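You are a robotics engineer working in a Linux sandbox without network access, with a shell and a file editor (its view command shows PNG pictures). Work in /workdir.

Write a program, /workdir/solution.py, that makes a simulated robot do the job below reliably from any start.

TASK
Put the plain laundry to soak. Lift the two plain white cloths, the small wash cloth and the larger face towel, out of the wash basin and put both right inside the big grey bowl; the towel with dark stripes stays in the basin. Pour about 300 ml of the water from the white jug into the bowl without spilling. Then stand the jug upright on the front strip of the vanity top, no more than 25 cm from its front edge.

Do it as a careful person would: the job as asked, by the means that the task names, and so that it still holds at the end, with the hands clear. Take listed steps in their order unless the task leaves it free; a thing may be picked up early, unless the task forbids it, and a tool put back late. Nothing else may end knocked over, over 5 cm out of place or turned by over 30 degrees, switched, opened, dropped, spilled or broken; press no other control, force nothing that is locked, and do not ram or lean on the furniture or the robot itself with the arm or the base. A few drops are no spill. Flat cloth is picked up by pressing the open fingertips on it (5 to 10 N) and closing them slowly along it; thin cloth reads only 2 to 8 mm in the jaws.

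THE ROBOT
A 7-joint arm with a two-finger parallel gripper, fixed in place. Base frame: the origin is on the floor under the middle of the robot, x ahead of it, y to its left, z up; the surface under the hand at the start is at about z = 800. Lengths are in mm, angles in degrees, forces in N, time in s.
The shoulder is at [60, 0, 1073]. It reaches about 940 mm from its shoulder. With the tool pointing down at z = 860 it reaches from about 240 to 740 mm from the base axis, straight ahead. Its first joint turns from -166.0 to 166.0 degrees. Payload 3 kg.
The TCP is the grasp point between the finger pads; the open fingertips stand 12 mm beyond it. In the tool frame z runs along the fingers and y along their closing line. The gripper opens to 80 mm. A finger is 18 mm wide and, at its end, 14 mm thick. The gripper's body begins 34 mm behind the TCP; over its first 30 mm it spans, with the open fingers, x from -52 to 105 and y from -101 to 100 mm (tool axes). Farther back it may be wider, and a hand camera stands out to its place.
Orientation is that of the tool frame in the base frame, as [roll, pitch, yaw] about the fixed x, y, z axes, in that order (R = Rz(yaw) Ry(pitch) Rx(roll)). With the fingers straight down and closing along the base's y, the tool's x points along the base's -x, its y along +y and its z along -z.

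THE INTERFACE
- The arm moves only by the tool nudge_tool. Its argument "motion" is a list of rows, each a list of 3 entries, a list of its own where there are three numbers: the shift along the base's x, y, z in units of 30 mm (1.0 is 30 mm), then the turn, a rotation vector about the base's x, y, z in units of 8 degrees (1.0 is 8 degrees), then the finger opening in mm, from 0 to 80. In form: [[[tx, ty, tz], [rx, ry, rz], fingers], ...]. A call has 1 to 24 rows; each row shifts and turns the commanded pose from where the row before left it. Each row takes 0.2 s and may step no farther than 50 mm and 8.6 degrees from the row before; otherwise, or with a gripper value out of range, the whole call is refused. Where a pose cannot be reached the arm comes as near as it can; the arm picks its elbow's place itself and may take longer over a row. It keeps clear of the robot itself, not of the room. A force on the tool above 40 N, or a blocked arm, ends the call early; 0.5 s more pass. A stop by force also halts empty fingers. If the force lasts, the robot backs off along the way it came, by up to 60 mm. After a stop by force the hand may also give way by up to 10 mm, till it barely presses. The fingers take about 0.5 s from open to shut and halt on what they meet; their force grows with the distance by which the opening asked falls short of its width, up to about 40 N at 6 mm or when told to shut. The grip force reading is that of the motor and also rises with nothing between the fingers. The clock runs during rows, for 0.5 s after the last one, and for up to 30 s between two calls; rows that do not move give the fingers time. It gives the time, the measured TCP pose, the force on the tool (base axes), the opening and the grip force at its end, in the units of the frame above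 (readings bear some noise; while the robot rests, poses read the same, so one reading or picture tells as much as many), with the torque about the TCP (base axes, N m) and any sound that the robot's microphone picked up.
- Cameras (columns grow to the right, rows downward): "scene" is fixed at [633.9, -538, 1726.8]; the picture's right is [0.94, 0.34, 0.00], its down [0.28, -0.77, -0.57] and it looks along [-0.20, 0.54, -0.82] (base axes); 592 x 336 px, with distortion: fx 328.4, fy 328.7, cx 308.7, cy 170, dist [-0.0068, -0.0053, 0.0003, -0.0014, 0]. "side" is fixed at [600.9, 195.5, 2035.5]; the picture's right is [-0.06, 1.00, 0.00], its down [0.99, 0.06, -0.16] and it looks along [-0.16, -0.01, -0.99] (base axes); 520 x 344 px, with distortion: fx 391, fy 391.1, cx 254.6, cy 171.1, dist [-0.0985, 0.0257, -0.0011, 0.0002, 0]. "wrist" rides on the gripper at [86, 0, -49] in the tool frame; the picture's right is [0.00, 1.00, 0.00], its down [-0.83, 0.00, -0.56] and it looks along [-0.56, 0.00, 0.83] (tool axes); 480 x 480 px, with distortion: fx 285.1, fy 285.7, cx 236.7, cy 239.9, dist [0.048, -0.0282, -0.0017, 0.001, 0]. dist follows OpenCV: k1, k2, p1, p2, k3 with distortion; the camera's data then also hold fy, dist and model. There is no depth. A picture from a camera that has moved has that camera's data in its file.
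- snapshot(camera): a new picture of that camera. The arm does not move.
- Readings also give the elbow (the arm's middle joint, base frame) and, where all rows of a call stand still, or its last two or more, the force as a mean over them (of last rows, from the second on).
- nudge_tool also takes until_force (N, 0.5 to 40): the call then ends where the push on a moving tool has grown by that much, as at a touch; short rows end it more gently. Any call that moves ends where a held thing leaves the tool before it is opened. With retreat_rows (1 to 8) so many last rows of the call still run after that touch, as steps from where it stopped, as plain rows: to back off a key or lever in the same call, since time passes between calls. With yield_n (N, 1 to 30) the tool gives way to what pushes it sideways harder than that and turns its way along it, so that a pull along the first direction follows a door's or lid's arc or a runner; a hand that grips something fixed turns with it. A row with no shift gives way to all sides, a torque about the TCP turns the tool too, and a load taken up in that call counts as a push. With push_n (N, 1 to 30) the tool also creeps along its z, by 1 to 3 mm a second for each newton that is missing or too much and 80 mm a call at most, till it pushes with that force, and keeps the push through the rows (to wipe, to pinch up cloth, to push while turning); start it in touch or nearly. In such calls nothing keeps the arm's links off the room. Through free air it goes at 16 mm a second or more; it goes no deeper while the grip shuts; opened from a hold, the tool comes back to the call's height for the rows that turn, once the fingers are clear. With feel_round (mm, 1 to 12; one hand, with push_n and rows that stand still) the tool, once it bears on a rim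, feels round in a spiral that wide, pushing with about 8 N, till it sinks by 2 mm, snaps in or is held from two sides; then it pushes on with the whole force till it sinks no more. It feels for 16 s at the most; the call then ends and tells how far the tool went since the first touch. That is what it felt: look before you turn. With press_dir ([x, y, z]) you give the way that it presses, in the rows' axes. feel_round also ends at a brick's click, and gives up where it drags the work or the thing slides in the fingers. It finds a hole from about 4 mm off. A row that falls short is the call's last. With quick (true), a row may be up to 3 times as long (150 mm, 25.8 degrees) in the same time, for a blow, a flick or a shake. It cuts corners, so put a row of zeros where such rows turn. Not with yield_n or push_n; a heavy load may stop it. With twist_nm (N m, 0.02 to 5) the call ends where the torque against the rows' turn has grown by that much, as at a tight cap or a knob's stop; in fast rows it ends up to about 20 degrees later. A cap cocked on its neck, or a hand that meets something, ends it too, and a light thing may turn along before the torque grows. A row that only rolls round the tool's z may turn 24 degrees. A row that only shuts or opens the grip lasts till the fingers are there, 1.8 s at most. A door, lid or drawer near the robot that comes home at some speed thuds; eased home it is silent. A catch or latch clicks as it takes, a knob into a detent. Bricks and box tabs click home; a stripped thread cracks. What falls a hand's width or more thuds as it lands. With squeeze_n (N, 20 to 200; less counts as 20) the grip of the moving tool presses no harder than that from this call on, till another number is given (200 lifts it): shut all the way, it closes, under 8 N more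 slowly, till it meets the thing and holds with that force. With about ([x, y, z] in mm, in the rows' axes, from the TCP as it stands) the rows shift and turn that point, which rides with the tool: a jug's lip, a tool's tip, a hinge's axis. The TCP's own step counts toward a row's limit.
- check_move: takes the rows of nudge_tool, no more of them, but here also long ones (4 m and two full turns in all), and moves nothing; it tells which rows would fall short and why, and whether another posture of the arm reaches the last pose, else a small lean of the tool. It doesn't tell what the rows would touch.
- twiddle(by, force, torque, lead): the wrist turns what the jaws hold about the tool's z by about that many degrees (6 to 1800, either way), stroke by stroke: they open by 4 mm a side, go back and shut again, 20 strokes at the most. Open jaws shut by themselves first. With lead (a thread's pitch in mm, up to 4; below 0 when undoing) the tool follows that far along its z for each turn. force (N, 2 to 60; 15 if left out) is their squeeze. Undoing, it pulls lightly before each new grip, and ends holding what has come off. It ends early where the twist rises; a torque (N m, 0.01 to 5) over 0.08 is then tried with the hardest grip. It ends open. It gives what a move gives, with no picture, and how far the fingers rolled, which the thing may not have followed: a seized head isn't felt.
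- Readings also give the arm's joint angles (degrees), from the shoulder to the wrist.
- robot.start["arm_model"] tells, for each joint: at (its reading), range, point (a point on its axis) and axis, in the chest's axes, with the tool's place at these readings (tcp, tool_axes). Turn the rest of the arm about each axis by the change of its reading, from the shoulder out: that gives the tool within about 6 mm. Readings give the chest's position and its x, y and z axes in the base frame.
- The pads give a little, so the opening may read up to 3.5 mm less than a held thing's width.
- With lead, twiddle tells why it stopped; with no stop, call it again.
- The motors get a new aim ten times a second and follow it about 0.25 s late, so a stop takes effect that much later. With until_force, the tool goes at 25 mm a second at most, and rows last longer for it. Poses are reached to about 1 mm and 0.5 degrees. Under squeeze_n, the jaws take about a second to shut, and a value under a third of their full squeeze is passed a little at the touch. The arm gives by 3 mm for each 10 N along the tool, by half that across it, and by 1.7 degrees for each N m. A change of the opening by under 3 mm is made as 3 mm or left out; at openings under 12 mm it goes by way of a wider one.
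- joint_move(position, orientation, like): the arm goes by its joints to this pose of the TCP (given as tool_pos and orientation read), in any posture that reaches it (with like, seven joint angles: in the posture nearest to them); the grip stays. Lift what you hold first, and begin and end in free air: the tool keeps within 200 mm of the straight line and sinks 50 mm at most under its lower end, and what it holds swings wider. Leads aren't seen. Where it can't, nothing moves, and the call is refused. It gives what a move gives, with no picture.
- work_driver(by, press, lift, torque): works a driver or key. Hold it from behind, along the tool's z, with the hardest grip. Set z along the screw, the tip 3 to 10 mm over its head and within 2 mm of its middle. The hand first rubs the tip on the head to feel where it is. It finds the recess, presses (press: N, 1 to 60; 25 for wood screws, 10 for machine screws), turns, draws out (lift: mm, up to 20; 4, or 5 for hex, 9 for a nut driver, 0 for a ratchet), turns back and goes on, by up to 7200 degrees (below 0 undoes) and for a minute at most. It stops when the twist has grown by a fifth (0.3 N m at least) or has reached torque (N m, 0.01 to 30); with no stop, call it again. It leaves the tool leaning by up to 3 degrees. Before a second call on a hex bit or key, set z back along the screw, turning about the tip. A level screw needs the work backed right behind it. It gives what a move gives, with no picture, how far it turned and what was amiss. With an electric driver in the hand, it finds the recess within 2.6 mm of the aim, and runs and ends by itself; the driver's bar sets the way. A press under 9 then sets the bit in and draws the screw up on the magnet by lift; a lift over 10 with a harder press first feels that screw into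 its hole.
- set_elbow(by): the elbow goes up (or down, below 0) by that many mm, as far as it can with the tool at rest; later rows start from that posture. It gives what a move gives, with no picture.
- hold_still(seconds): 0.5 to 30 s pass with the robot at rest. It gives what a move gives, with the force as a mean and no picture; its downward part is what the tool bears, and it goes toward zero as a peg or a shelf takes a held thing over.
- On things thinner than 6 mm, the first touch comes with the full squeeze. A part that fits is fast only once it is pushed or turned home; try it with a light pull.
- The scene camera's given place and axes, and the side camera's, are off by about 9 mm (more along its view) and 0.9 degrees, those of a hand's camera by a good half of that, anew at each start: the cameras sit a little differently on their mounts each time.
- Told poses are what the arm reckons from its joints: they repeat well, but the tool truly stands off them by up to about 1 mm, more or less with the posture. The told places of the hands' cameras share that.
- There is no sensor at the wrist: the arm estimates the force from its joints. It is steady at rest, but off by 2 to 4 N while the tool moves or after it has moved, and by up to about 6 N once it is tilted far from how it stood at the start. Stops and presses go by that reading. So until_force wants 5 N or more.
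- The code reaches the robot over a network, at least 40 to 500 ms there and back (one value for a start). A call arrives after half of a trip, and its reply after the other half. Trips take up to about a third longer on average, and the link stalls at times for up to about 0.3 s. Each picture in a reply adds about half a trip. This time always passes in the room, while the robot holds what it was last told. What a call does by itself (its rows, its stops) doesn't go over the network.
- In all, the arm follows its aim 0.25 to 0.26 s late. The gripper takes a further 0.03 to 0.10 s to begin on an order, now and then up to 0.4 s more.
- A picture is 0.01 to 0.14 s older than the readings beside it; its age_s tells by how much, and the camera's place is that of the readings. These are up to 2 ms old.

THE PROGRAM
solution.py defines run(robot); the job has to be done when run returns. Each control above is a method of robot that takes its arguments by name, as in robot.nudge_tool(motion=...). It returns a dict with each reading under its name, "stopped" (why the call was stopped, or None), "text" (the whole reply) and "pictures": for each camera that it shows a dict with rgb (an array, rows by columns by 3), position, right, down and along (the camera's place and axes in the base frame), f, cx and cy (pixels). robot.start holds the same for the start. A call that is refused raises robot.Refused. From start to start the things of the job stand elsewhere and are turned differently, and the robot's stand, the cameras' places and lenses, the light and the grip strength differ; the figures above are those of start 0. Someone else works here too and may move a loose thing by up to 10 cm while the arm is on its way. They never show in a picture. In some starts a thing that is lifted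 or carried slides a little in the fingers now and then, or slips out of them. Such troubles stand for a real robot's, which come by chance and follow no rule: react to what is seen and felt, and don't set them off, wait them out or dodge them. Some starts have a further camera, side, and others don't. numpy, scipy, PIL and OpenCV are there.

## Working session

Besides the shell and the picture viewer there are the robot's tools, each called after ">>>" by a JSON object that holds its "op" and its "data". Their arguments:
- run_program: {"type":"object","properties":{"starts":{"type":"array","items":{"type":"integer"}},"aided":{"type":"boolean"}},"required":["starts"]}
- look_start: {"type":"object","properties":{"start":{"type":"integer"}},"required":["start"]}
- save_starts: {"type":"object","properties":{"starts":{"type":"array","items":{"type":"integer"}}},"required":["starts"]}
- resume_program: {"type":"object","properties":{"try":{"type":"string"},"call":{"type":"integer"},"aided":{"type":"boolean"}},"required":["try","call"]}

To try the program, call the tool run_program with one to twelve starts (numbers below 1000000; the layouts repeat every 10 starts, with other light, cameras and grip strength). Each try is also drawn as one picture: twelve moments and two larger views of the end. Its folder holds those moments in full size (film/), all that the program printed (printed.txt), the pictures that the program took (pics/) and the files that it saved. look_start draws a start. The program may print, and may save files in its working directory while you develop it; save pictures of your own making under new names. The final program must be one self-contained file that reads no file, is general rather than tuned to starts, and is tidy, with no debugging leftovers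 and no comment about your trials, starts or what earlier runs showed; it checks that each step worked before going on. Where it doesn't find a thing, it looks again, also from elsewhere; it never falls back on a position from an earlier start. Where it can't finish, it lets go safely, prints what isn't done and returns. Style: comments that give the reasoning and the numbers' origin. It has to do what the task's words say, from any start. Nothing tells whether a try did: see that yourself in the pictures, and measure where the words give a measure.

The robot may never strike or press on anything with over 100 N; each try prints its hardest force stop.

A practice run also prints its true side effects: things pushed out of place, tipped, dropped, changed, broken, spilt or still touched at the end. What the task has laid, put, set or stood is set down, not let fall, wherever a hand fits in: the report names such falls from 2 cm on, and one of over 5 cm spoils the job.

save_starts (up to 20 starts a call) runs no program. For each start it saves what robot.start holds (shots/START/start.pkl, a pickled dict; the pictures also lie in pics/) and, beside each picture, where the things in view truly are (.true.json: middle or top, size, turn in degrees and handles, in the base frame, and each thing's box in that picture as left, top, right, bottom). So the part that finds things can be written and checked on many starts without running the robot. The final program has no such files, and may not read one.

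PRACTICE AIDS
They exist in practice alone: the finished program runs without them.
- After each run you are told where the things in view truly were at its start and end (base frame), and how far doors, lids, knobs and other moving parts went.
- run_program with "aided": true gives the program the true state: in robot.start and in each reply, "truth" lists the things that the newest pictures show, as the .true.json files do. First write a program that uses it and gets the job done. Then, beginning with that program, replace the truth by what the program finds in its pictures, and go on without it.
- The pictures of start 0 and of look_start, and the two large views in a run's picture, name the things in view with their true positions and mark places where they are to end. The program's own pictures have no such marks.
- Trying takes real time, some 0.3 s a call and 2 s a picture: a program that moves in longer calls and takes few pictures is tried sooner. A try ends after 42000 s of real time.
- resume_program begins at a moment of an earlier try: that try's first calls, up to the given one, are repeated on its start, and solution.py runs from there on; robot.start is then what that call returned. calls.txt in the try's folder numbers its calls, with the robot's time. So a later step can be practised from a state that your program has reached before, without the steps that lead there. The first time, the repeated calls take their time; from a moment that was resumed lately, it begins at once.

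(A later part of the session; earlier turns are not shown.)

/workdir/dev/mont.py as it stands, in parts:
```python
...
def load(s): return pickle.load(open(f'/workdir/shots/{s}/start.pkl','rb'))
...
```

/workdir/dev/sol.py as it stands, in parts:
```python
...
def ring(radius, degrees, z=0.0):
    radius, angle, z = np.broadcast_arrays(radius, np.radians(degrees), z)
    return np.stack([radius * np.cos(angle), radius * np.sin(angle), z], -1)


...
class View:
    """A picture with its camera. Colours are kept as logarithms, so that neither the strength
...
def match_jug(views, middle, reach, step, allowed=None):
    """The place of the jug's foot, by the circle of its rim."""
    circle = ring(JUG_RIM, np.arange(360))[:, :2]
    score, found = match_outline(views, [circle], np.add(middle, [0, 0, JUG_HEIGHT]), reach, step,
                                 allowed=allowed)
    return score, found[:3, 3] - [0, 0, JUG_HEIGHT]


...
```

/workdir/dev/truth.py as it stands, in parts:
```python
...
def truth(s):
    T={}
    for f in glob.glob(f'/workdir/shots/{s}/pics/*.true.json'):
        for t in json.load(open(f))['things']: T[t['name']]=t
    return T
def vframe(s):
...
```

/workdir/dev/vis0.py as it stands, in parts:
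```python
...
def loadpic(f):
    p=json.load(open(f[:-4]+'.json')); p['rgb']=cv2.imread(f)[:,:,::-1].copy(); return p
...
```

```bash
cd /workdir && cat src/b_vision.py
```

```text
# ------------------------------------------------------------------------------------------
# Pictures and outlines
# ------------------------------------------------------------------------------------------

def blur(image, sigma):
    return cv2.GaussianBlur(image.astype(np.float32), (0, 0), sigma)


class View:
    """A picture with its camera. Colours are kept as logarithms, so that neither the strength
    of the light nor a colour cast changes the contrast of an edge.

    mount: how the camera truly sits against its told place (shift and turn, in its own axes).
    """

    def __init__(self, picture, mount=np.zeros(6), on_hand=False):
        u, _, vt = np.linalg.svd(np.array([picture[k] for k in ("right", "down", "along")]).T)
        self.told = pose(picture["position"], u @ vt)
        self.focal = np.array([picture["f"], picture.get("fy", picture["f"])])
        self.centre = np.array([picture["cx"], picture["cy"]])
        self.dist = np.array(picture.get("dist", np.zeros(5)), float)
        self.log = np.log(blur(np.asarray(picture["rgb"]), 0.6) + 6.0)   # 6: damps dark grain
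        self.free = np.zeros(self.log.shape[:2], np.float32)
        self.free[2:-2, 2:-2] = 1
        if on_hand:                     # the open fingers hide the two lower corners
            self.free[315:, :165] = self.free[315:, -165:] = 0
        self.remount(mount)

    def remount(self, mount):
        self.pose = self.told @ pose(
            mount[:3], Rotation.from_rotvec(mount[3:], degrees=True).as_matrix())
        self.place = self.pose[:3, 3]

    def project(self, points):
        local = into_frame(self.pose, points)
        # Points far outside the picture are held at its side: the lens model folds back there.
        flat = np.clip(local[..., :2] / np.maximum(local[..., 2:], 1e-3), -1.3, 1.3)
        x, y = flat[..., 0], flat[..., 1]
        k1, k2, p1, p2, k3 = self.dist
        r2 = x * x + y * y
        gain = 1 + r2 * (k1 + r2 * (k2 + r2 * k3))
        bent = np.stack([x * gain + 2 * p1 * x * y + p2 * (r2 + 2 * x * x),
                         y * gain + 2 * p2 * x * y + p1 * (r2 + 2 * y * y)], -1)
        return bent * self.focal + self.centre

    def at_pixels(self, pixels):
        """Colours at a 2-D array of pixels, and which of them the camera sees."""
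        pixels = pixels.astype(np.float32)
        colour = cv2.remap(self.log, pixels, None, cv2.INTER_CUBIC,
                           borderMode=cv2.BORDER_REPLICATE)
        return colour, cv2.remap(self.free, pixels, None, cv2.INTER_NEAREST) > 0

    def at_points(self, points):
        return self.at_pixels(self.project(points))

    def across(self, curve, offsets):
        """Colours along short lines (offsets in pixels) that cross a curve in space."""
        pixels = self.project(curve)
        tangent = np.gradient(pixels, axis=0)
        normal = tangent[:, ::-1] * [1, -1] / (np.linalg.norm(tangent, axis=1)[:, None] + 1e-9)
        colour, seen = self.at_pixels(pixels[:, None] + normal[:, None] * offsets[:, None])
        return pixels, normal, colour, seen.all(1)


def edge_field(views, points):
    """Edge directions on a plane grid, as complex numbers of the doubled angle.

    Doubling makes light-to-dark and dark-to-light count alike. The length levels off at 1 for
    a slope over 1.5 % per cell, so a faint rim counts as much as the edge of a hard shadow.
    """
    total, count = 0j, 0
    for view in views:
        colour, seen = view.at_points(points)
        colour = blur(colour, 0.8)
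        seen = ndimage.binary_erosion(seen, iterations=2)
        channels = colour.mean(-1), 1.5 * (colour[..., 0] - colour[..., 2])
        slopes = [dx + 1j * dy for dx, dy in map(np.gradient, channels)]
        field = sum(s * s for s in slopes) / (sum(abs(s) ** 2 for s in slopes) + 0.015 ** 2)
        total, count = total + field * seen, count + seen
    return total / np.maximum(count, 1)


def match_outline(views, curves, middle, reach, step, yaws=(0.0,), allowed=None):
    """The level pose, within reach of middle and at its height, at which closed curves lie best
    along edges in the pictures. The score is 1 if they do so all round, and 0 for clutter."""
    cells = int(max(np.linalg.norm(c, axis=1).max() for c in curves) / step) + 2
    points = at_height(grid(middle[:2], (round(reach / step) + cells) * step, step), middle[2])
    field = edge_field(views, points)
    field = np.dstack([field.real, field.imag]).astype(np.float32)
    places = points[cells:-cells, cells:-cells]
    barred = 0.0 if allowed is None else ~allowed(places)
    lines = [c[:, 0] + 1j * c[:, 1] for c in curves]
    outline = np.concatenate(lines)
    tangent = np.concatenate([np.gradient(line) for line in lines])
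    best = -np.inf, None
    for yaw in yaws:
        spin = np.exp(1j * np.radians(yaw))
        spots = np.round(outline * spin / step) + cells * (1 + 1j)
        doubled = -(tangent * spin / abs(tangent)) ** 2
        template = np.zeros((2 * cells + 1, 2 * cells + 1, 2), np.float32)
        np.add.at(template, (spots.real.astype(int), spots.imag.astype(int)),
                  np.c_[doubled.real, doubled.imag] / len(outline))
        scores = blur(cv2.matchTemplate(field, template, cv2.TM_CCORR), 0.6) - barred
        spot = np.unravel_index(scores.argmax(), scores.shape)
        if scores[spot] > best[0]:
            best = scores[spot], pose(places[spot], turn("z", yaw))
    return best


def match_bowl(views, middle, reach):
    """The bowl, by the outer and the inner edge of its rim: coarsely at any turn, then finely."""
    rim = [bowl_outline(0.0), bowl_outline(BOWL_RIM)]
    _, rough = match_outline(views, rim, np.add(middle, [0, 0, BOWL_HEIGHT]), reach, 5.0,
                             np.arange(0, 180, 6))
    score, fine = match_outline(views, rim, rough[:3, 3], 12, 3.0,
                                heading(rough[:, 0]) + np.arange(-5, 6))
    return score, raised(fine, -BOWL_HEIGHT)


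def match_jug(views, middle, reach, step, allowed=None):
    """The place of the jug's foot, by the circle of its rim."""
    circle = ring(JUG_RIM, np.arange(360))[:, :2]
    score, found = match_outline(views, [circle], np.add(middle, [0, 0, JUG_HEIGHT]), reach, step,
                                 allowed=allowed)
    return score, found[:3, 3] - [0, 0, JUG_HEIGHT]


def match_front_edge(views, bowl):
    """A frame on the vanity's front edge, x pointing over the top, and the length of it seen.

    The edge is the longest straight line between robot and bowl along which dark floor turns
    into light top. It can be no nearer than 90 mm to the middle of either.
    """
    def search(yaws, middle, reach, step):
        best = 0.0, yaws[0], middle
        for yaw in yaws:
            frame = pose(bowl[:3, 3], turn("z", yaw))
            xy = grid([middle, 0], [reach, 650], step)[:, ::3]
            points = into_base(frame, at_height(xy, 0.0))
            rise = 0.0
            for view in views:
                colour, seen = view.at_points(points)
                red = colour[..., 0]
                rise = rise + (np.tanh((red[2:] - red[:-2]) / 0.5) * seen[2:] * seen[:-2]).sum(1)
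            offsets = xy[1:-1, 0, 0]
            rise *= offsets > into_frame(frame, [0, 0, 0])[0] + 90
            best = max(best, (rise.max() * 3 * step, yaw, offsets[rise.argmax()]))
        return best

    length, yaw, offset = search(heading(bowl[:, 3]) + np.arange(-80, 81, 0.7), -260, 170, 5.0)
    _, yaw, offset = search(yaw + np.arange(-1.5, 1.6, 0.1), offset, 15, 1.5)
    return length, pose(bowl[:3, 3], turn("z", yaw)) @ pose([offset, 0, 0])


def match_basin(views, edge):
    """The vanity frame. The front edge leaves only the basin's place along it open."""
    def in_line(places):
        return abs(into_frame(edge, places)[..., 0] - BASIN_MIDDLE[0]) < 25

    score, found = match_outline(views, [basin_outline()], into_base(edge, [*BASIN_MIDDLE, 0]),
                                 700, 3.0, [heading(edge[:, 0])], in_line)
    return score, edge @ pose([0, into_frame(edge, found[:3, 3])[1], 0])


# ------------------------------------------------------------------------------------------
# Measuring the jug
# ------------------------------------------------------------------------------------------

def rim_curve(degrees):
    spout = SPOUT * np.maximum(1 - np.hypot(wrapped(degrees), 5) / SPOUT_SPAN, 0) ** 2 / 0.78
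    return ring(JUG_RIM + spout, degrees, JUG_HEIGHT)


def edge_strength(view, curve):
    """How sharply the colour changes across each point of a curve: 0 not at all, 1 clearly."""
    _, _, colour, seen = view.across(curve, np.array([-1.0, 1.0]))
    return np.tanh(np.linalg.norm(colour[:, 1] - colour[:, 0], axis=1) / 0.15) * seen


def rod_sides(view, axis):
    """The two edges that a camera sees of the handle's round rod."""
    side = np.cross(np.gradient(axis, axis=0), axis - view.place)
    side *= HANDLE_ROD / np.linalg.norm(side, axis=1)[:, None]
    return axis + side, axis - side


def rim_line(view, curve, reach):
    """Finds the thin bright line of the rim within reach (pixels) of where it is expected.
    Gives the pixels, the directions across the line, and by how much it stands out."""
    offsets = np.arange(-reach - 2, reach + 2.01, 0.25)
    pixels, normal, colour, seen = view.across(curve, offsets)
    light = colour.mean(-1)
    ridge = light[:, 8:-8] - np.maximum(light[:, :-16], light[:, 16:])
    return pixels + normal * offsets[8:-8][ridge.argmax(1), None], normal, ridge.max(1) * seen


def jug_heading(views, foot):
    """Which way the spout points, by its bulge in the rim and the handle's top bar opposite."""
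    bar = ring(np.linspace(JUG_RIM + 6, HANDLE_OUT - 5, 12), 180, HANDLE_TOP)
    spout = rim_curve(np.arange(-20, 21, 2))
    yaws = np.arange(-180.0, 180.0)
    scores = np.zeros(len(yaws))
    for i, yaw in enumerate(yaws):
        jug = pose(foot, turn("z", yaw))
        for view in views:
            sides = [edge_strength(view, s).mean() for s in rod_sides(view, into_base(jug, bar))]
            line = np.maximum(rim_line(view, into_base(jug, spout), 1)[2], 0)
            scores[i] += (sum(sides) + np.tanh(line / 0.05).mean()) / (3 * len(views))
    scores = ndimage.gaussian_filter1d(scores, 1.0, mode="wrap")
    return scores.max(), yaws[scores.argmax()]


def fit_rim(views, jug, mount, reaches, free_mount=False):
    """Fits the jug's place to its rim line, and with free_mount the camera's mounting as well.

    The rim's known size gives its distance in each view; views from several sides, slants and
    distances agree on one place only if the camera's mounting is right. Gives the jug's pose,
    the mounting, and the least share of the rim that any view shows within a pixel of the fit.
    """
    rim = rim_curve(np.arange(45, 316, 3)) @ jug[:3, :3].T     # the round part only
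    spread = np.array([4, 4, 7, 0.5, 0.5, 0.5])                # of the mounting, from the task
    values = np.r_[jug[:3, 3], mount] if free_mount else jug[:3, 3]

    def misses(values):
        for view in views:
            view.remount(values[3:] if free_mount else mount)
        return [((view.project(rim + values[:3]) - pixels) * normal).sum(1)[strength > 0.03]
                for view, (pixels, normal, strength) in zip(views, lines)]

    def residuals(values):
        return np.concatenate(misses(values) + ([values[3:] / spread] if free_mount else []))

    for reach in reaches:
        lines = [rim_line(view, rim + values[:3], reach) for view in views]
        if sum((line[2] > 0.03).sum() for line in lines) < 20:
            return jug, mount, 0.0
        values = least_squares(residuals, values, loss="soft_l1", f_scale=0.5).x
        share = min((abs(miss) < 1).sum() / len(rim) for miss in misses(values))
    return pose(values[:3], jug[:3, :3]), values[3:] if free_mount else mount, share


def water_line(view, jug):
    """Height of the water above the jug's foot, read on the far wall, or None.

    Water tints the wall green. Lamp light and shade differ along red-blue, which the weights
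    0.72 and 0.28 cancel, so shadows leave no step in this measure; water leaves one of 0.04.
    """
    heights = np.arange(130.0, -6.0, -0.5)[:, None]
    far_side = heading(jug[:3, 3] - view.place) + np.arange(-45, 45, 0.5)
    wall = jug[:3, 3] + ring(JUG_INSIDE + JUG_SLOPE * heights, far_side, heights)
    colour, seen = view.at_points(wall)
    # Only what is seen through the mouth counts, not the near rim and the outside below it.
    share = (jug[2, 3] + JUG_HEIGHT - view.place[2]) / (wall[..., 2:] - view.place[2])
    at_mouth = view.place + (wall - view.place) * share - jug[:3, 3]
    seen &= np.linalg.norm(at_mouth[..., :2], axis=-1) < JUG_RIM - 5
    tint = colour @ np.array([-0.72, 1.0, -0.28])
    step = (ndimage.gaussian_filter1d(tint, 2.2, axis=0, order=1) * seen).mean(1)
    return heights[step.argmax(), 0] if step.max() > 0.0015 else None


def jug_volume(level):
    """Millilitres under a level, the jug being a cone."""
    low, high = JUG_INSIDE + JUG_SLOPE * np.array([JUG_FLOOR, max(level, JUG_FLOOR)])
    return np.pi * (high ** 3 - low ** 3) / (3 * JUG_SLOPE) / 1000
```

```bash
cd /workdir && cat src/d_arm.py src/e_survey.py
```

```text
# ------------------------------------------------------------------------------------------
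# The room as an obstacle, and the arm
# ------------------------------------------------------------------------------------------

class Room:
    """Where things have been found to be; None for what has not been found yet."""

    def __init__(self):
        self.top = TOP_GUESS
        self.vanity = self.bowl = self.jug = None
        xy = grid(BASIN_MIDDLE, BASIN_HALF + 10, 4.0).reshape(-1, 2)
        self.basin = cKDTree(at_height(xy, vanity_height(xy)))

    def distance(self, points, with_jug=True):
        """From each point to the nearest thing; below zero inside one."""
        height = points[..., 2] - self.top
        if self.vanity is None or self.bowl is None:
            return height - BOWL_HEIGHT         # unsurveyed: keep above all that stands there
        local = into_frame(self.vanity, points)
        nearest = np.where(local[..., 0] < 0, np.hypot(local[..., 0], np.maximum(height, 0)),
                           height)
        sunk = (basin_radius(local[..., :2]) < 1) & (height < 100)
        nearest[sunk] = self.basin.query(local[sunk])[0] * np.sign(
            height[sunk] - vanity_height(local[sunk][:, :2]))
        others = [box_distance(local - (low + high) / 2, (high - low) / 2)
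                  for low, high in KEEP_OUT]
        out = outside_bowl(self.bowl, points)
        inside = -out - BOWL_RIM - BOWL_SLOPE * np.maximum(BOWL_HEIGHT - height, 0)
        others.append(np.hypot(np.maximum(np.maximum(out, inside), 0),
                               np.maximum(height - BOWL_HEIGHT, 0)))
        if self.jug is None:
            others.append(height - JUG_HEIGHT)
        elif with_jug:
            x, y, _ = np.moveaxis(into_frame(self.jug, points), -1, 0)
            beside = np.min([np.hypot(x - middle, y) - radius for middle, radius in
                             ((0, 61), (45, 27), (-80, 20))], axis=0)   # body, spout, handle
            others.append(np.hypot(np.maximum(beside, 0), np.maximum(height - JUG_HEIGHT, 0)))
        return np.min([nearest] + others, axis=0)


def split_pose(matrix):
    """Place, lean of the fingers from straight down, and spin about them.

    The last joint lets the hand spin from -119 to 209 degrees against the arm's own direction.
    Counting the spin within that span makes every interpolation go the way round that is open.
    """
    lean = Rotation.align_vectors([matrix[:3, 2]], [[0, 0, -1]])[0]
    middle = heading(matrix[:3, 3] - 200 * matrix[:3, 2]) + 45
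    spin = heading((lean.inv().as_matrix() @ matrix[:3, :3] @ DOWN)[:, 0])
    return np.r_[matrix[:3, 3], lean.as_rotvec(degrees=True), middle + wrapped(spin - middle)]


def between(a, b, mm=40.0, degrees=7.0, steps=None):
    """Poses on a straight way from a (left out) to b, in steps of no more than mm and degrees."""
    a, b = split_pose(a), split_pose(b)
    if steps is None:
        steps = int(max(np.linalg.norm((b - a)[:3]) / mm,
                        np.linalg.norm((b - a)[3:]) / degrees)) + 1
    parts = a + (b - a) * np.linspace(0, 1, steps + 1)[1:, None]
    poses = np.tile(np.eye(4), (steps, 1, 1))
    poses[:, :3, 3] = parts[:, :3]
    poses[:, :3, :3] = (Rotation.from_rotvec(parts[:, 3:6], degrees=True).as_matrix()
                        @ turn("z", parts[:, 6:]) @ DOWN)
    return poses


def through(stops, **pace):
    return np.concatenate([between(a, b, **pace) for a, b in zip(stops, stops[1:])])


def look_pose(target, distance, yaw, slant, sideways=0.0):
    """The hand's pose at which its camera looks at target, slant degrees off straight down."""
    axes = turn("z", yaw) @ turn("x", sideways) @ turn("y", CAMERA_LEAN - slant) @ DOWN
    camera = target - distance * axes @ turn("y", -CAMERA_LEAN)[:, 2]
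    return pose(camera - axes @ CAMERA_PLACE, axes)


class ArmModel:
    """Foretells the arm's postures along a path. The controller was seen to take the least
    joint motion for each small step, to within about 2 degrees over a long move."""

    # Balls that cover the links: joint that carries it, place from the shoulder with the arm
    # stretched straight up, radius.
    LINKS = np.array([
        [2, 0, 0, 230, 58], [2, 82, 45, 316, 62], [3, 82, -45, 316, 62], [3, 0, 0, 400, 62],
        [4, 0, 0, 475, 60], [4, 0, 50, 520, 50], [4, 0, 80, 565, 36], [4, 0, 88, 605, 36],
        [4, 0, 93, 645, 40], [4, 0, 70, 700, 62], [5, 0, 0, 700, 56], [5, -85, 0, 670, 58],
        [5, -85, 0, 720, 56], [6, -88, 0, 780, 50]], float)
    # The same for the gripper's body, the camera and its bracket, in the tool frame.
    HAND = np.array([[x, y, z, 12] for x in (-40, 20) for y in (-89, -45, 0, 45, 89)
                     for z in (-46, -90)]
                    + [[86, -10, -58, 25], [86, 10, -58, 25], [60, 0, -85, 25]], float)

    def __init__(self, start):
        model = start["arm_model"]
        chest = pose(start["chest position"], np.array(start["chest axes"]).T)
        self.at, self.range = np.array(model["at"]), np.array(model["range"])
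        self.points = into_base(chest, model["point"])
        self.axes = np.array(model["axis"]) @ chest[:3, :3].T
        self.axes /= np.linalg.norm(self.axes, axis=1)[:, None]
        self.tool = chest @ pose(model["tcp"], np.array(model["tool_axes"]).T)
        carriers = self.LINKS[:, 0].astype(int)
        upright = self.moves(np.zeros((1, 7)))[0][carriers]
        links = [into_frame(move, self.points[0] + ball[1:4])
                 for move, ball in zip(upright, self.LINKS)]
        self.balls = np.vstack([links, into_base(self.tool, self.HAND[:, :3])])
        self.carriers = np.r_[carriers, np.full(len(self.HAND), 6)]
        self.radii = np.r_[self.LINKS[:, 4], self.HAND[:, 3]]

    def moves(self, joints):
        """For each set of joint angles, how each link has moved from the start posture."""
        spins = self.axes * (joints - self.at)[..., None]
        moves = np.tile(np.eye(4), (len(joints), 7, 1, 1))
        moves[..., :3, :3] = Rotation.from_rotvec(
            spins.reshape(-1, 3), degrees=True).as_matrix().reshape(-1, 7, 3, 3)
        moves[..., :3, 3] = self.points - self.carried(moves, self.points)
        for joint in range(1, 7):
            moves[:, joint] = moves[:, joint - 1] @ moves[:, joint]
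        return moves

    @staticmethod
    def carried(moves, points):
        return np.einsum("nkij,kj->nki", moves[..., :3, :3], points) + moves[..., :3, 3]

    def step(self, joints, goals):
        """One Newton step towards the goals, and how far off they were (m and rad)."""
        moves = self.moves(joints)
        tool = moves[:, 6] @ self.tool
        twist = Rotation.from_matrix(goals[:, :3, :3] @ tool[:, :3, :3].swapaxes(1, 2))
        error = np.c_[(goals[:, :3, 3] - tool[:, :3, 3]) / 1000, twist.as_rotvec()]
        axes = np.einsum("nkij,kj->nki", moves[..., :3, :3], self.axes)
        levers = (tool[:, None, :3, 3] - self.carried(moves, self.points)) / 1000
        effect = np.concatenate([np.cross(axes, levers), axes], -1)
        damped = effect.swapaxes(1, 2) @ effect + 2e-4 * np.eye(6)
        change = (effect @ np.linalg.solve(damped, error[..., None]))[..., 0]
        return joints + np.clip(np.degrees(change), -20, 20), np.linalg.norm(error, axis=1)

    def rehearse(self, joints, paths, room, with_jug=True):
        """For paths of equal length: the degrees that the joints have to spare on each, and
        the gap between arm and room at each step."""
        paths = np.asarray(paths)
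        joints = np.tile(np.asarray(joints, float), (len(paths), 1))
        spare, balls = np.full(len(paths), np.inf), []
        for goals in paths.swapaxes(0, 1):
            for _ in range(4):
                joints, miss = self.step(joints, goals)
            to_limit = np.minimum(joints - self.range[:, 0], self.range[:, 1] - joints).min(1)
            to_stretch = joints[:, 3] - 30      # at 27 degrees the elbow is fully stretched
            spare = np.minimum(spare, np.where(miss < 0.003, np.minimum(to_limit, to_stretch), -99))
            balls.append(self.carried(self.moves(joints)[:, self.carriers], self.balls))
        return spare, (room.distance(np.stack(balls, 1), with_jug) - self.radii).min(-1)


class Arm:
    """Moves the hand through poses and keeps the latest readings."""

    def __init__(self, robot, room):
        self.robot, self.room = robot, room
        self.model = ArmModel(robot.start)
        self.reading = robot.start
        self.opening = 80.0
        self.mount = np.zeros(6)

    @property
    def pose(self):
        return pose(self.reading["tool_pos"], turn("xyz", self.reading["orientation"]))

    @property
    def width(self):
        return self.reading["width"]

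    def bearing(self, place):
        """The direction in which a place lies from the shoulder."""
        return heading(place[:3] - self.model.points[0])

    def picture(self, camera="wrist"):
        picture = self.robot.snapshot(camera=camera)["pictures"][camera]
        return View(picture, self.mount, True) if camera == "wrist" else View(picture)

    def rehearse(self, plans, steps=8, with_jug=True):
        paths = [through([self.pose, *stops], steps=steps) for stops in plans]
        return self.model.rehearse(self.reading["joint angles"], paths, self.room, with_jug)

    def move(self, stops, mm=40.0, degrees=7.0, **options):
        """Goes straight from stop to stop at mm and degrees a row (0.2 s); False if stopped."""
        poses = [self.pose, *through([self.pose, *stops], mm=mm, degrees=degrees)]
        rows = []
        for a, b in zip(poses, poses[1:]):
            spin = Rotation.from_matrix(b[:3, :3] @ a[:3, :3].T).as_rotvec(degrees=True)
            parts = int(np.linalg.norm(spin) / 8.4) + 1
            rows += [[((b - a)[:3, 3] / 30 / parts).tolist(), (spin / 8 / parts).tolist(),
                      self.opening]] * parts
        for first in range(0, len(rows), 24):
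            self.reading = self.robot.nudge_tool(motion=rows[first:first + 24], **options)
            if self.reading["stopped"]:
                return False
        return True

    def grip(self, opening, **options):
        self.opening = float(opening)
        self.reading = self.robot.nudge_tool(motion=[[[0, 0, 0], [0, 0, 0], self.opening]],
                                             **options)

    def route(self, goal):
        """Stops that lead to goal through free air, straight or over a higher level, or None."""
        here = self.pose
        plans = [between(here, goal, steps=3)]
        for level in (max(here[2, 3], goal[2, 3]), self.room.top + 280, self.room.top + 400):
            plans.append([raised(p, max(level - p[2, 3], 0)) for p in (here, goal)] + [goal])
        # With the fingers straight down in front of the robot, every joint has room to unwind.
        bearing = self.bearing((here[:3, 3] + goal[:3, 3]) / 2)
        easy = pose(ring(450.0, bearing, self.room.top + 330), turn("z", bearing + 45) @ DOWN)
        plans.append([raised(here, max(self.room.top + 230 - here[2, 3], 0)), easy, goal])
        spare, gaps = self.rehearse(plans, steps=12)
        for stops, degrees, free in zip(plans, spare, gaps):
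            # Near something already, the way need only not lead nearer.
            if degrees > 0 and free[-1] > 10 and free.min() > min(20, free[0] - 3, free[-1] - 3):
                return [goal] if stops is plans[0] else stops
        return None

    def travel(self, goal, **pace):
        """Goes to goal through free air; False if there is no way or it was not reached."""
        stops = self.route(goal)
        return stops is not None and self.move(stops, **pace) and gap(self.pose, goal)[0] < 10

    def look(self, target, distance, yaw, slant, sideways=0.0):
        """A picture of target from the place asked for or one near it; None if out of reach."""
        for swing, nearer in ((0, 1), (25, 1), (-25, 1), (0, 0.85), (50, 1), (-50, 1)):
            if self.travel(look_pose(target, distance * nearer, yaw + swing, slant, sideways)):
                return self.picture()
        return None


# ------------------------------------------------------------------------------------------
# Step 1: survey
# ------------------------------------------------------------------------------------------

# Outline scores: things in plain view reach 0.7 to 0.9, clutter stays under 0.4.
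FOUND = 0.5


def find_bowl(arm):
    """Looks down into the bowl, first where it was last seen. Gives that view."""
    room = arm.room

    def guesses():
        if room.bowl is not None:
            yield room.bowl[:3, 3]
        for camera in ("scene", "side"):
            if camera in arm.robot.start["pictures"]:
                score, bowl = match_bowl([arm.picture(camera)], [350, 0, room.top], 650)
                if score > FOUND:
                    yield bowl[:3, 3]
        yield from ring(520.0, [0, -45, 45, -90, 90], room.top)     # sweep the whole reach

    for place in guesses():
        for _ in range(2):
            view = arm.look(place + [0, 0, 60], 520, arm.bearing(place), 15)
            score, bowl = match_bowl([view], place, 300) if view else (0, None)
            if score < FOUND:
                break
            if np.linalg.norm(bowl[:3, 3] - place) < 110:
                room.bowl = bowl
                return view
            place = bowl[:3, 3]             # seen at the picture's side: look straight at it
    raise GiveUp("the grey bowl was not found")


def find_vanity(arm, views):
    """Looks along the top beside the bowl till front edge and basin are both seen."""
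    room = arm.room
    for along in (430, 250, 650, -430):
        _, edge = match_front_edge(views, room.bowl)
        view = arm.look(into_base(edge, [330, along, 0]), 640, heading(edge[:, 0]), 25)
        if view:
            views.append(view)
            if place_vanity(room, views):
                return
    raise GiveUp("the vanity's front edge and basin were not found")


def place_vanity(room, views):
    length, edge = match_front_edge(views, room.bowl)
    score, vanity = match_basin(views[1:], edge)
    print("DBG edge", length, score)
    found = length > 400 and score > 0.2    # the basin's rim is faint, white on white
    if found:
        room.vanity = vanity
    return found


def spot_jug(arm, view, near, reach):
    """The jug's foot if the view shows its rim over a free part of the top, else None."""
    room = arm.room

    def free(places):
        local = into_frame(room.vanity, places)[..., :2]
        return ((local[..., 0] > 0) & (basin_radius(local) > 1)
                & (outside_bowl(room.bowl, places) > 30))

    score, foot = match_jug([view], [*near[:2], room.top], reach, 2.0, free)
    return foot if score > FOUND else None


def search_jug(arm):
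    """Looks down on the front of the top, stretch by stretch."""
    for along in (0, -220, 200, -600):
        place = into_base(arm.room.vanity, [170, along, 70])
        view = arm.look(place, 500, arm.bearing(place), 15)
        foot = spot_jug(arm, view, place, 330) if view else None
        if foot is not None:
            return foot
    raise GiveUp("the white jug was not found standing on the top")


def measure_jug(arm, foot, calibrate=False):
    """Looks into the jug from several sides. Notes its pose and gives the millilitres in it."""
    room = arm.room
    # (distance, side, slant): at a slant of 27 degrees the far wall shows down to the bottom.
    stations = [(240, -50, 27), (240, 60, 27)]
    if calibrate:
        stations = [(430, 0, 12), (280, 0, 50), (240, -80, 27), (250, 20, 0), (240, 130, 27)]
    for attempt in range(4):
        room.jug = pose(foot) if room.jug is None else pose(foot, room.jug[:3, :3])
        views = [arm.look(foot + [0, 0, 100], distance, arm.bearing(foot) + side + 15 * attempt,
                          slant) for distance, side, slant in stations]
        views = [view for view in views if view]
        feet = [spot_jug(arm, view, foot, 130) for view in views]
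        # Views that disagree by more than the camera's error: it was moved in between.
        if (len(views) >= max(2, len(stations) - 1) and all(f is not None for f in feet)
                and np.ptp(feet, axis=0).max() < 30):
            jug, mount = pose(np.mean(feet, axis=0)), arm.mount
            for reaches in ((14, 7, 3), (3, 2)):
                jug, mount, share = fit_rim(views, jug, mount, reaches, calibrate)
                score, yaw = jug_heading(views, jug[:3, 3])
                jug = pose(jug[:3, 3], turn("z", yaw))
            levels = [water_line(view, jug) for view in views
                      if abs(view.pose[2, 2] + np.cos(np.radians(27))) < 0.03]
            levels = [level for level in levels if level is not None]
            print("DBG jug", jug[:3, 3], yaw, mount, "share", share, "head", score, levels, np.ptp(feet, axis=0))
            if share > 0.15 and score > 0.3 and levels and np.ptp(levels) < 3:
                room.jug, arm.mount = jug, mount
                return jug_volume(np.mean(levels))
        foot = search_jug(arm)
    raise GiveUp("the jug and its water level could not be measured")


def survey(arm):
    room = arm.room
    views = [find_bowl(arm)]
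    find_vanity(arm, views)
    foot = spot_jug(arm, views[-1], into_base(room.vanity, [170, 0, 0]), 400)
    measure_jug(arm, search_jug(arm) if foot is None else foot, calibrate=True)
    # The jug's foot tells the top's height; with that and the camera's true mounting, the
    # first pictures give bowl and vanity to a few millimetres.
    room.top = room.jug[2, 3]
    for view in views:
        view.remount(arm.mount)
    _, room.bowl = match_bowl(views[:1], [*room.bowl[:2, 3], room.top], 40)
    if not place_vanity(room, views):
        find_vanity(arm, views)
```

```bash
cd /workdir && cat dev/lib0.py dev/x_collect.py dev/truth.py dev/mp2.py
```

```text
import time, pickle
import numpy as np, cv2
from scipy.spatial.transform import Rotation as Rot
np.set_printoptions(precision=1,suppress=True,linewidth=200)
def rz(d): return Rot.from_euler('z',d,degrees=True).as_matrix()
def ry(d): return Rot.from_euler('y',d,degrees=True).as_matrix()
def rx(d): return Rot.from_euler('x',d,degrees=True).as_matrix()
DOWN=np.diag([-1.,1,-1])
class Arm:
    def __init__(s,robot):
        s.r=robot; s.last=robot.start; s.f=80
    @property
    def p(s): return np.array(s.last['tool_pos'],float)
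    @property
    def R(s): return Rot.from_euler('xyz',s.last['orientation'],degrees=True).as_matrix()
    def rows(s,p,R,mm=40,deg=7):
        d=np.array(p)-s.p; w=Rot.from_matrix(R@s.R.T).as_rotvec(degrees=True)
        n=max(1,int(np.ceil(max(np.linalg.norm(d)/mm,np.linalg.norm(w)/deg))))
        return [[(d/n/30).tolist(),(w/n/8).tolist(),s.f]]*n
    def run(s,rows,**k):
        for i in range(0,len(rows),24):
            t=time.time()
            s.last=s.r.nudge_tool(motion=rows[i:i+24],**k)
            L=s.last
            print('  nudge',len(rows[i:i+24]),'t',L['time'],'real %.1f'%(time.time()-t),L['tool_pos'],L['orientation'],'F',L['wrist_force'],L['ft_torque'],'w',L['width'],L['grasp_force'],L['stopped'],'Q',L['joint angles'],[l for l in L['text'].split(chr(10)) if 'sound' in l or 'hear' in l])
            if s.last['stopped']: break
        return s.last
    def go(s,p,R=None,mm=40,deg=7,**k):
        return s.run(s.rows(p,s.R if R is None else R,mm,deg),**k)
    def grip(s,f,n=1,**k):
        s.f=f; return s.run([[[0,0,0],[0,0,0],f]]*n,**k)
    def snap(s,c='wrist'):
        t=time.time(); r=s.r.snapshot(camera=c); return r
def vanity(robot):
    T={t['name']:t for t in (robot.start['truth']['things'] if isinstance(robot.start['truth'],dict) else robot.start['truth'])}
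    return T
def look_pose(target,dist,yaw,off_vertical):
    "camera at dist from target, heading yaw, its axis off_vertical degrees from straight down"
    R=rz(yaw)@ry(34.2-off_vertical)@DOWN
    along=R@np.array([-0.562,0,0.827])
    return np.array(target)-dist*along-R@np.array([86,0,-49.]),R
def things(r):
    t=r['truth']; t=t['things'] if isinstance(t,dict) else t
    return {x['name']:x for x in t}
def T(p,R):
    M=np.eye(4);M[:3,:3]=R;M[:3,3]=p;return M
def unit(d): return np.array([np.cos(np.radians(d)),np.sin(np.radians(d)),0])
def grasp_in_jug(side,flip,off=22,depth=18,lean=3.5):
    "jug frame: origin at foot, x toward the spout"
    az=180+side*off
    R=rz(az)@ry(lean)@rz(90*flip)@DOWN
    return T(unit(az)*(58.3-0.06*depth)+[0,0,145-depth],R)
def follow(a,poses,mm=40,deg=7,**k):
    rows=[];p,R=a.p,a.R
    for M in poses:
        d=M[:3,3]-p;w=Rot.from_matrix(M[:3,:3]@R.T).as_rotvec(degrees=True)
        n=max(1,int(np.ceil(max(np.linalg.norm(d)/mm,np.linalg.norm(w)/deg))))
        rows+=[[(d/n/30).tolist(),(w/n/8).tolist(),a.f]]*n;p,R=M[:3,3],M[:3,:3]
    return a.run(rows,**k)
def up(M,z): return T([0,0,z],np.eye(3))@M
LIP=np.array([70,0,145.])
def pour_pose(c,psi,tilt,low):
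    R=rz(psi)@ry(tilt);drop=max(0,(R@(LIP-[51,0,0]))[2])
    return T(np.array([c[0],c[1],low+drop])-R@LIP,R)
def run(robot):
    import pickle, time
    np.set_printoptions(precision=2, suppress=True, linewidth=200)
    t=time.time()
    room = Room(); arm = Arm(robot, room)
    survey(arm)
    print('survey',time.time()-t, arm.reading['time'],'top',room.top,'bowl',room.bowl[:3,3],heading(room.bowl[:,0]),'van',room.vanity[:3,3],heading(room.vanity[:,0]))
    yaw=heading(room.vanity[:,0]); pics=[]
    for tgt,d,y,sl,sd in [((450,-30,-80),440,180,-12,0),((450,-30,-80),440,180,-12,14),((450,-30,-80),440,180,-24,0),((450,-30,-80),440,180,-12,-14),((450,-30,-80),420,180,-2,0),
                          ((450,-30,-80),470,0,30,0),((450,-30,-80),470,0,30,14),((450,-30,-80),470,0,18,0),((450,-30,-80),470,0,30,-14)]:
        g=look_pose(into_base(room.vanity,tgt),d,yaw+y,sl,sd)
        sp,ga=arm.rehearse([[g]],steps=30)
        ok=arm.travel(g); print(ok,sp,ga.min(),arm.reading['joint angles'],arm.reading['stopped'])
        pics.append(robot.snapshot(camera='wrist')['pictures']['wrist'] if ok else None)
    pickle.dump(dict(pics=pics,mount=arm.mount,top=room.top,bowl=room.bowl,jug=room.jug,vanity=room.vanity),open('basin.pkl','wb'))
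    print('real',time.time()-t, time.strftime('%X'))
import json,glob,numpy as np,pickle
def truth(s):
    T={}
    for f in glob.glob(f'/workdir/shots/{s}/pics/*.true.json'):
        for t in json.load(open(f))['things']: T[t['name']]=t
    return T
def vframe(s):
    T=truth(s)
    # rigid fit on cloth own corners + bowl, against start 0
    def pts(T): return np.array(T['small wash cloth']['own_corners']+T['white face towel']['own_corners']+[T['soaking bowl']['centre']]*4)
    A=pts(truth(0));B=pts(T)
    a=A[:,:2]-A[:,:2].mean(0);b=B[:,:2]-B[:,:2].mean(0)
    th=np.arctan2((a[:,0]*b[:,1]-a[:,1]*b[:,0]).sum(),(a*b).sum())
    R=np.array([[np.cos(th),-np.sin(th)],[np.sin(th),np.cos(th)]])
    th0=np.radians(1.0)
    o0=np.array([383,191.])-127*np.array([np.cos(th0),np.sin(th0)])
    o=R@(o0-A[:,:2].mean(0))+B[:,:2].mean(0)
    return np.array([o[0],o[1],800.3+B[:,2].mean()-A[:,2].mean()]),th+th0
def tov(p,F):
    o,th=F;p=np.array(p,float)-o;c,s=np.cos(th),np.sin(th)
    return np.stack([c*p[...,0]+s*p[...,1],-s*p[...,0]+c*p[...,1],p[...,2]],-1)
if __name__=='__main__':
    np.set_printoptions(precision=0,suppress=True)
    names={}
    for s in range(20):
        T=truth(s);F=vframe(s);d=pickle.load(open(f'/workdir/shots/{s}/start.pkl','rb'))
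        print(s,F[0],'%.1f'%np.degrees(F[1]),'base',tov([60,0,1073],F),'bowl',tov(T['soaking bowl']['centre'],F),'%.0f'%(T['soaking bowl']['yaw']-np.degrees(F[1])),'jug',tov(T['white jug']['centre'],F),'%.0f'%(T['white jug']['yaw']-np.degrees(F[1])),'tcp',tov(d['tool_pos'],F),'scene',tov(d['pictures']['scene']['position'],F))
        for n,t in T.items(): names.setdefault(n,(t,F))
    for n,(t,F) in names.items():
        print(n,{k:(tov(v,F).round().tolist() if k in('centre','top','own_corners','corners') else v) for k,v in t.items() if k!='box'})
import sys,glob,cv2,numpy as np
# montage of pictures resized to a common height
h=int(sys.argv[1]);W=int(sys.argv[2]);fs=sys.argv[3:]
ims=[]
for f in fs:
    i=cv2.imread(f);s=h/i.shape[0];i=cv2.resize(i,None,fx=s,fy=s,interpolation=cv2.INTER_CUBIC if s>1 else cv2.INTER_AREA)
    i=(255*(i/255.)**0.75).astype(np.uint8)
    cv2.putText(i,f.split('/')[-1][:-4],(4,16),0,0.55,(0,255,255),1);ims.append(i)
rows=[[]]
for i in ims:
    if sum(j.shape[1] for j in rows[-1])+i.shape[1]>W: rows.append([])
    rows[-1].append(i)
rows=[np.hstack(r) for r in rows];w=max(r.shape[1] for r in rows)
cv2.imwrite('/workdir/view/m.png',np.vstack([np.pad(r,((0,0),(0,w-r.shape[1]),(0,0))) for r in rows]))
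```

```bash
cd /workdir && ls runs/006_start4/pics/*.png | head -50; cat runs/006_start4/printed.txt | head -20; python dev/mp2.py 300 1500 $(ls runs/006_start4/pics/*wrist.png | head -10)
```

```text
runs/006_start4/pics/000_scene.png
runs/006_start4/pics/000_side.png
runs/006_start4/pics/000_wrist.png
runs/006_start4/pics/001_scene.png
runs/006_start4/pics/003_wrist.png
runs/006_start4/pics/006_wrist.png
runs/006_start4/pics/008_wrist.png
runs/006_start4/pics/011_wrist.png
runs/006_start4/pics/014_wrist.png
runs/006_start4/pics/016_wrist.png
runs/006_start4/pics/019_wrist.png
runs/006_start4/pics/022_wrist.png
runs/006_start4/pics/025_wrist.png
runs/006_start4/pics/027_wrist.png
runs/006_start4/pics/030_wrist.png
runs/006_start4/pics/033_wrist.png
runs/006_start4/pics/036_wrist.png
runs/006_start4/pics/039_wrist.png
runs/006_start4/pics/041_wrist.png
runs/006_start4/pics/044_wrist.png
runs/006_start4/pics/046_wrist.png
runs/006_start4/pics/049_wrist.png
runs/006_start4/pics/052_wrist.png
runs/006_start4/pics/055_wrist.png
runs/006_start4/pics/057_wrist.png
runs/006_start4/pics/060_wrist.png
runs/006_start4/pics/062_wrist.png
runs/006_start4/pics/065_wrist.png
runs/006_start4/pics/067_wrist.png
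runs/006_start4/pics/072_wrist.png
DBG edge 1137.9711 0.5854609
Traceback (most recent call last):
  File "solution.py", line 792, in run
    survey(arm)
    ~~~~~~^^^^^
  File "solution.py", line 776, in survey
    measure_jug(arm, search_jug(arm) if foot is None else foot, calibrate=True)
    ~~~~~~~~~~~^^^^^^^^^^^^^^^^^^^^^^^^^^^^^^^^^^^^^^^^^^^^^^^^^^^^^^^^^^^^^^^^
  File "solution.py", line 768, in measure_jug
    raise GiveUp("the jug and its water level could not be measured")
<run_path>.GiveUp: the jug and its water level could not be measured
```

View /workdir/view/m.png

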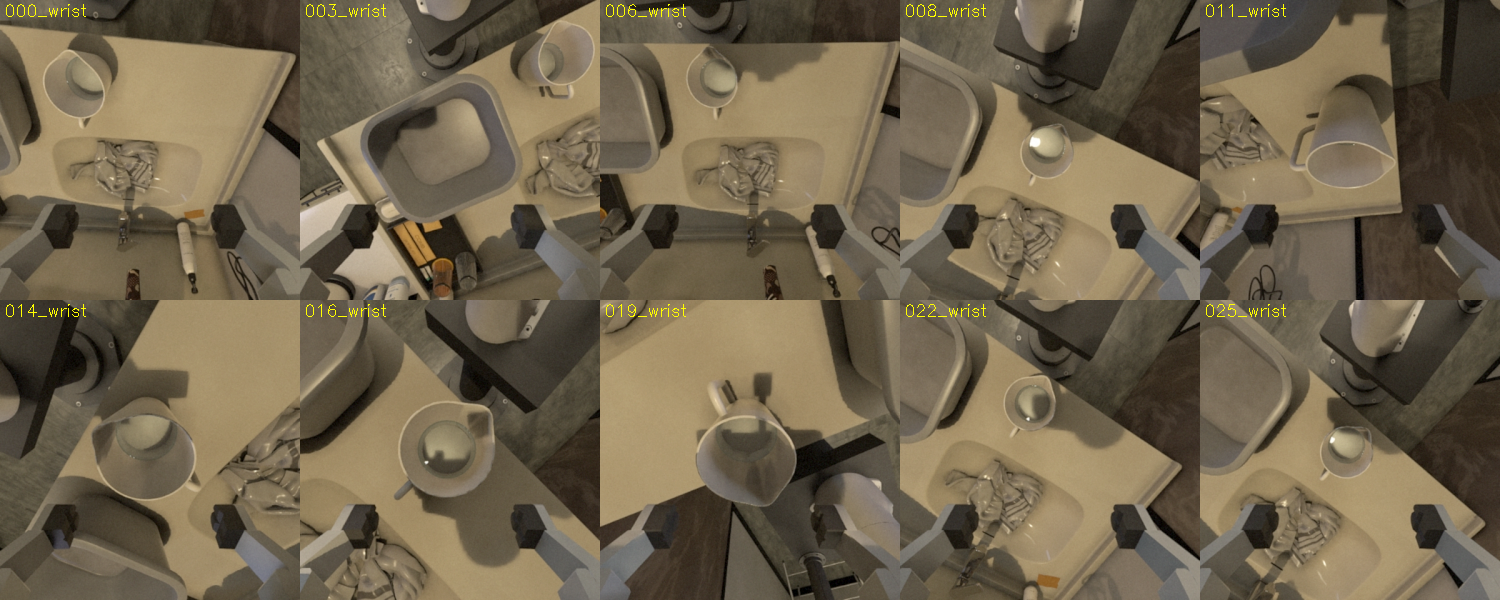

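```bash
cd /workdir && cat dev/vis0.py | head -20; cat dev/t2.py; cat src/*.py > dev/sol.py; cat > dev/t3.py <<'E'
import sys; sys.path.insert(0,'/workdir/dev')
from sol import *; from vis0 import loadpic; from truth import *
np.set_printoptions(precision=2,suppress=True,linewidth=200)
T=truth(4); j=T['white jug']; print(j['centre'],j['yaw'],vframe(4))
foot=np.array(j['centre'])-ring(20.5,j['yaw']); foot[2]=800
print(foot)
for n in ['008','011','014','016','019']:
    v=View(loadpic(f'/workdir/runs/006_start4/pics/{n}_wrist.png'),on_hand=True)
    print(n,match_jug([v],foot,130,2.0))
E
python dev/t3.py
```

```text
import json,glob,cv2,numpy as np
from scipy.spatial.transform import Rotation as Rot
from scipy.optimize import least_squares
from scipy.ndimage import map_coordinates
np.set_printoptions(precision=2,suppress=True,linewidth=200)
def loadpic(f):
    p=json.load(open(f[:-4]+'.json')); p['rgb']=cv2.imread(f)[:,:,::-1].copy(); return p
class Cam:
    def __init__(s,p,m=np.zeros(6)):
        A=np.array([p['right'],p['down'],p['along']],float).T
        u,_,vt=np.linalg.svd(A);A=u@vt
        s.c=np.array(p['position'])+A@m[:3]; s.A=A@Rot.from_rotvec(m[3:],degrees=True).as_matrix()
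        s.K=np.array([[p['f'],0,p['cx']],[0,p.get('fy',p['f']),p['cy']],[0,0,1]]); s.d=np.array(p['dist'],float); s.rgb=p['rgb']
    def proj(s,P):
        q=(np.asarray(P)-s.c)@s.A; x=q[...,0]/q[...,2];y=q[...,1]/q[...,2];r=x*x+y*y;k1,k2,p1,p2,k3=s.d
        g=1+r*(k1+r*(k2+r*k3))
        return np.stack([(x*g+2*p1*x*y+p2*(r+2*x*x))*s.K[0,0]+s.K[0,2],(y*g+p1*(r+2*y*y)+2*p2*x*y)*s.K[1,1]+s.K[1,2]],-1)
    def rays(s,uv):
        n=cv2.undistortPoints(np.asarray(uv,float).reshape(-1,1,2),s.K,s.d).reshape(-1,2)
        return np.c_[n,np.ones(len(n))]@s.A.T
from sol import *
import pickle,time,glob
from vis0 import loadpic
np.set_printoptions(precision=2,suppress=True,linewidth=200)
class Rb: start=pickle.load(open('/workdir/shots/0/start.pkl','rb'))
room=Room();arm=Arm(Rb,room)
t=time.time();print(arm.route(look_pose(np.array([438,-58,860.]),520,0,15)),time.time()-t)
room.vanity=pose([256,189,800],turn('z',1))@pose([0,193,0]);room.bowl=pose([438,-58,800],turn('z',-89));room.jug=pose([429,378,800],turn('z',49))
g=look_pose(into_base(room.vanity,(450,-30,-80)),440,181,-12)
t=time.time();print(arm.rehearse([[g]],steps=20),time.time()-t)
fs=sorted(glob.glob('/workdir/runs/004_start0/pics/*wrist.png'))
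views=[View(loadpic(fs[k]),on_hand=True) for k in(0,1,4,6,10)]
foot=np.array([429,378,800.]);feet=[spot_jug(arm,v,foot,130) for v in views];print(np.array(feet))
jug,mount=pose(np.mean(feet,0)),arm.mount;t=time.time()
for re in((14,7,3),(3,2)):
    jug,mount,sh=fit_rim(views,jug,mount,re,True);sc,yaw=jug_heading(views,jug[:3,3]);jug=pose(jug[:3,3],turn('z',yaw));print(jug[:3,3],mount,sh,sc,yaw,time.time()-t)
print([water_line(v,jug) for v in views])
vs=[View(loadpic(f'/workdir/runs/002_start0/pics/{k}_wrist.png'),mount,True) for k in('031','000')]
t=time.time();l,e=match_front_edge(vs,room.bowl);s,v=match_basin(vs[1:],e);print(l,s,v[:3,3],heading(v[:,0]),room.vanity[:3,3],time.time()-t)
[392.0, 117.0, 864.0] -6.0 (array([276.  ,  35.39, 791.05]), np.float64(-0.07962976627890911))
[371.61 119.14 800.  ]
008 (np.float32(0.716298), array([369.61, 113.14, 800.  ]))
011 (np.float32(0.6718736), array([361.61,  95.14, 800.  ]))
014 (np.float32(0.6489032), array([359.61, 127.14, 800.  ]))
016 (np.float32(0.6024772), array([369.61, 115.14, 800.  ]))
019 (np.float32(0.5486936), array([375.61, 113.14, 800.  ]))
```

```bash
cd /workdir && cat > dev/c0.py <<'E'
import sys; sys.path.insert(0,'/workdir/dev')
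from sol import *; import pickle
rows=[]
for s in [0,1,2,3,5,7,8,9]:
    d=pickle.load(open(f'/workdir/runs/006_start{s}/basin.pkl','rb'))
    print(s,[p is not None for p in d['pics']])
    p=d['pics'][7]
    if p is None: continue
    rows.append(cv2.resize(np.asarray(p['rgb'])[130:350,120:380,::-1],None,fx=1.6,fy=1.6,interpolation=cv2.INTER_CUBIC))
while len(rows)%4: rows.append(rows[0]*0)
im=np.vstack([np.hstack(rows[i:i+4]) for i in range(0,len(rows),4)])
cv2.imwrite('/workdir/view/m.png',(255*(im/255.)**0.75).astype(np.uint8))
E
python dev/c0.py
```

```text
0 [True, True, True, True, True, True, True, True, True]
1 [True, True, True, True, True, True, True, True, True]
2 [True, True, True, True, True, True, True, True, True]
3 [True, True, True, True, True, True, True, True, True]
5 [True, True, True, True, True, True, True, True, True]
7 [True, True, True, True, True, True, True, True, True]
8 [True, True, True, True, True, True, True, True, True]
9 [True, True, True, True, True, True, True, True, True]
```

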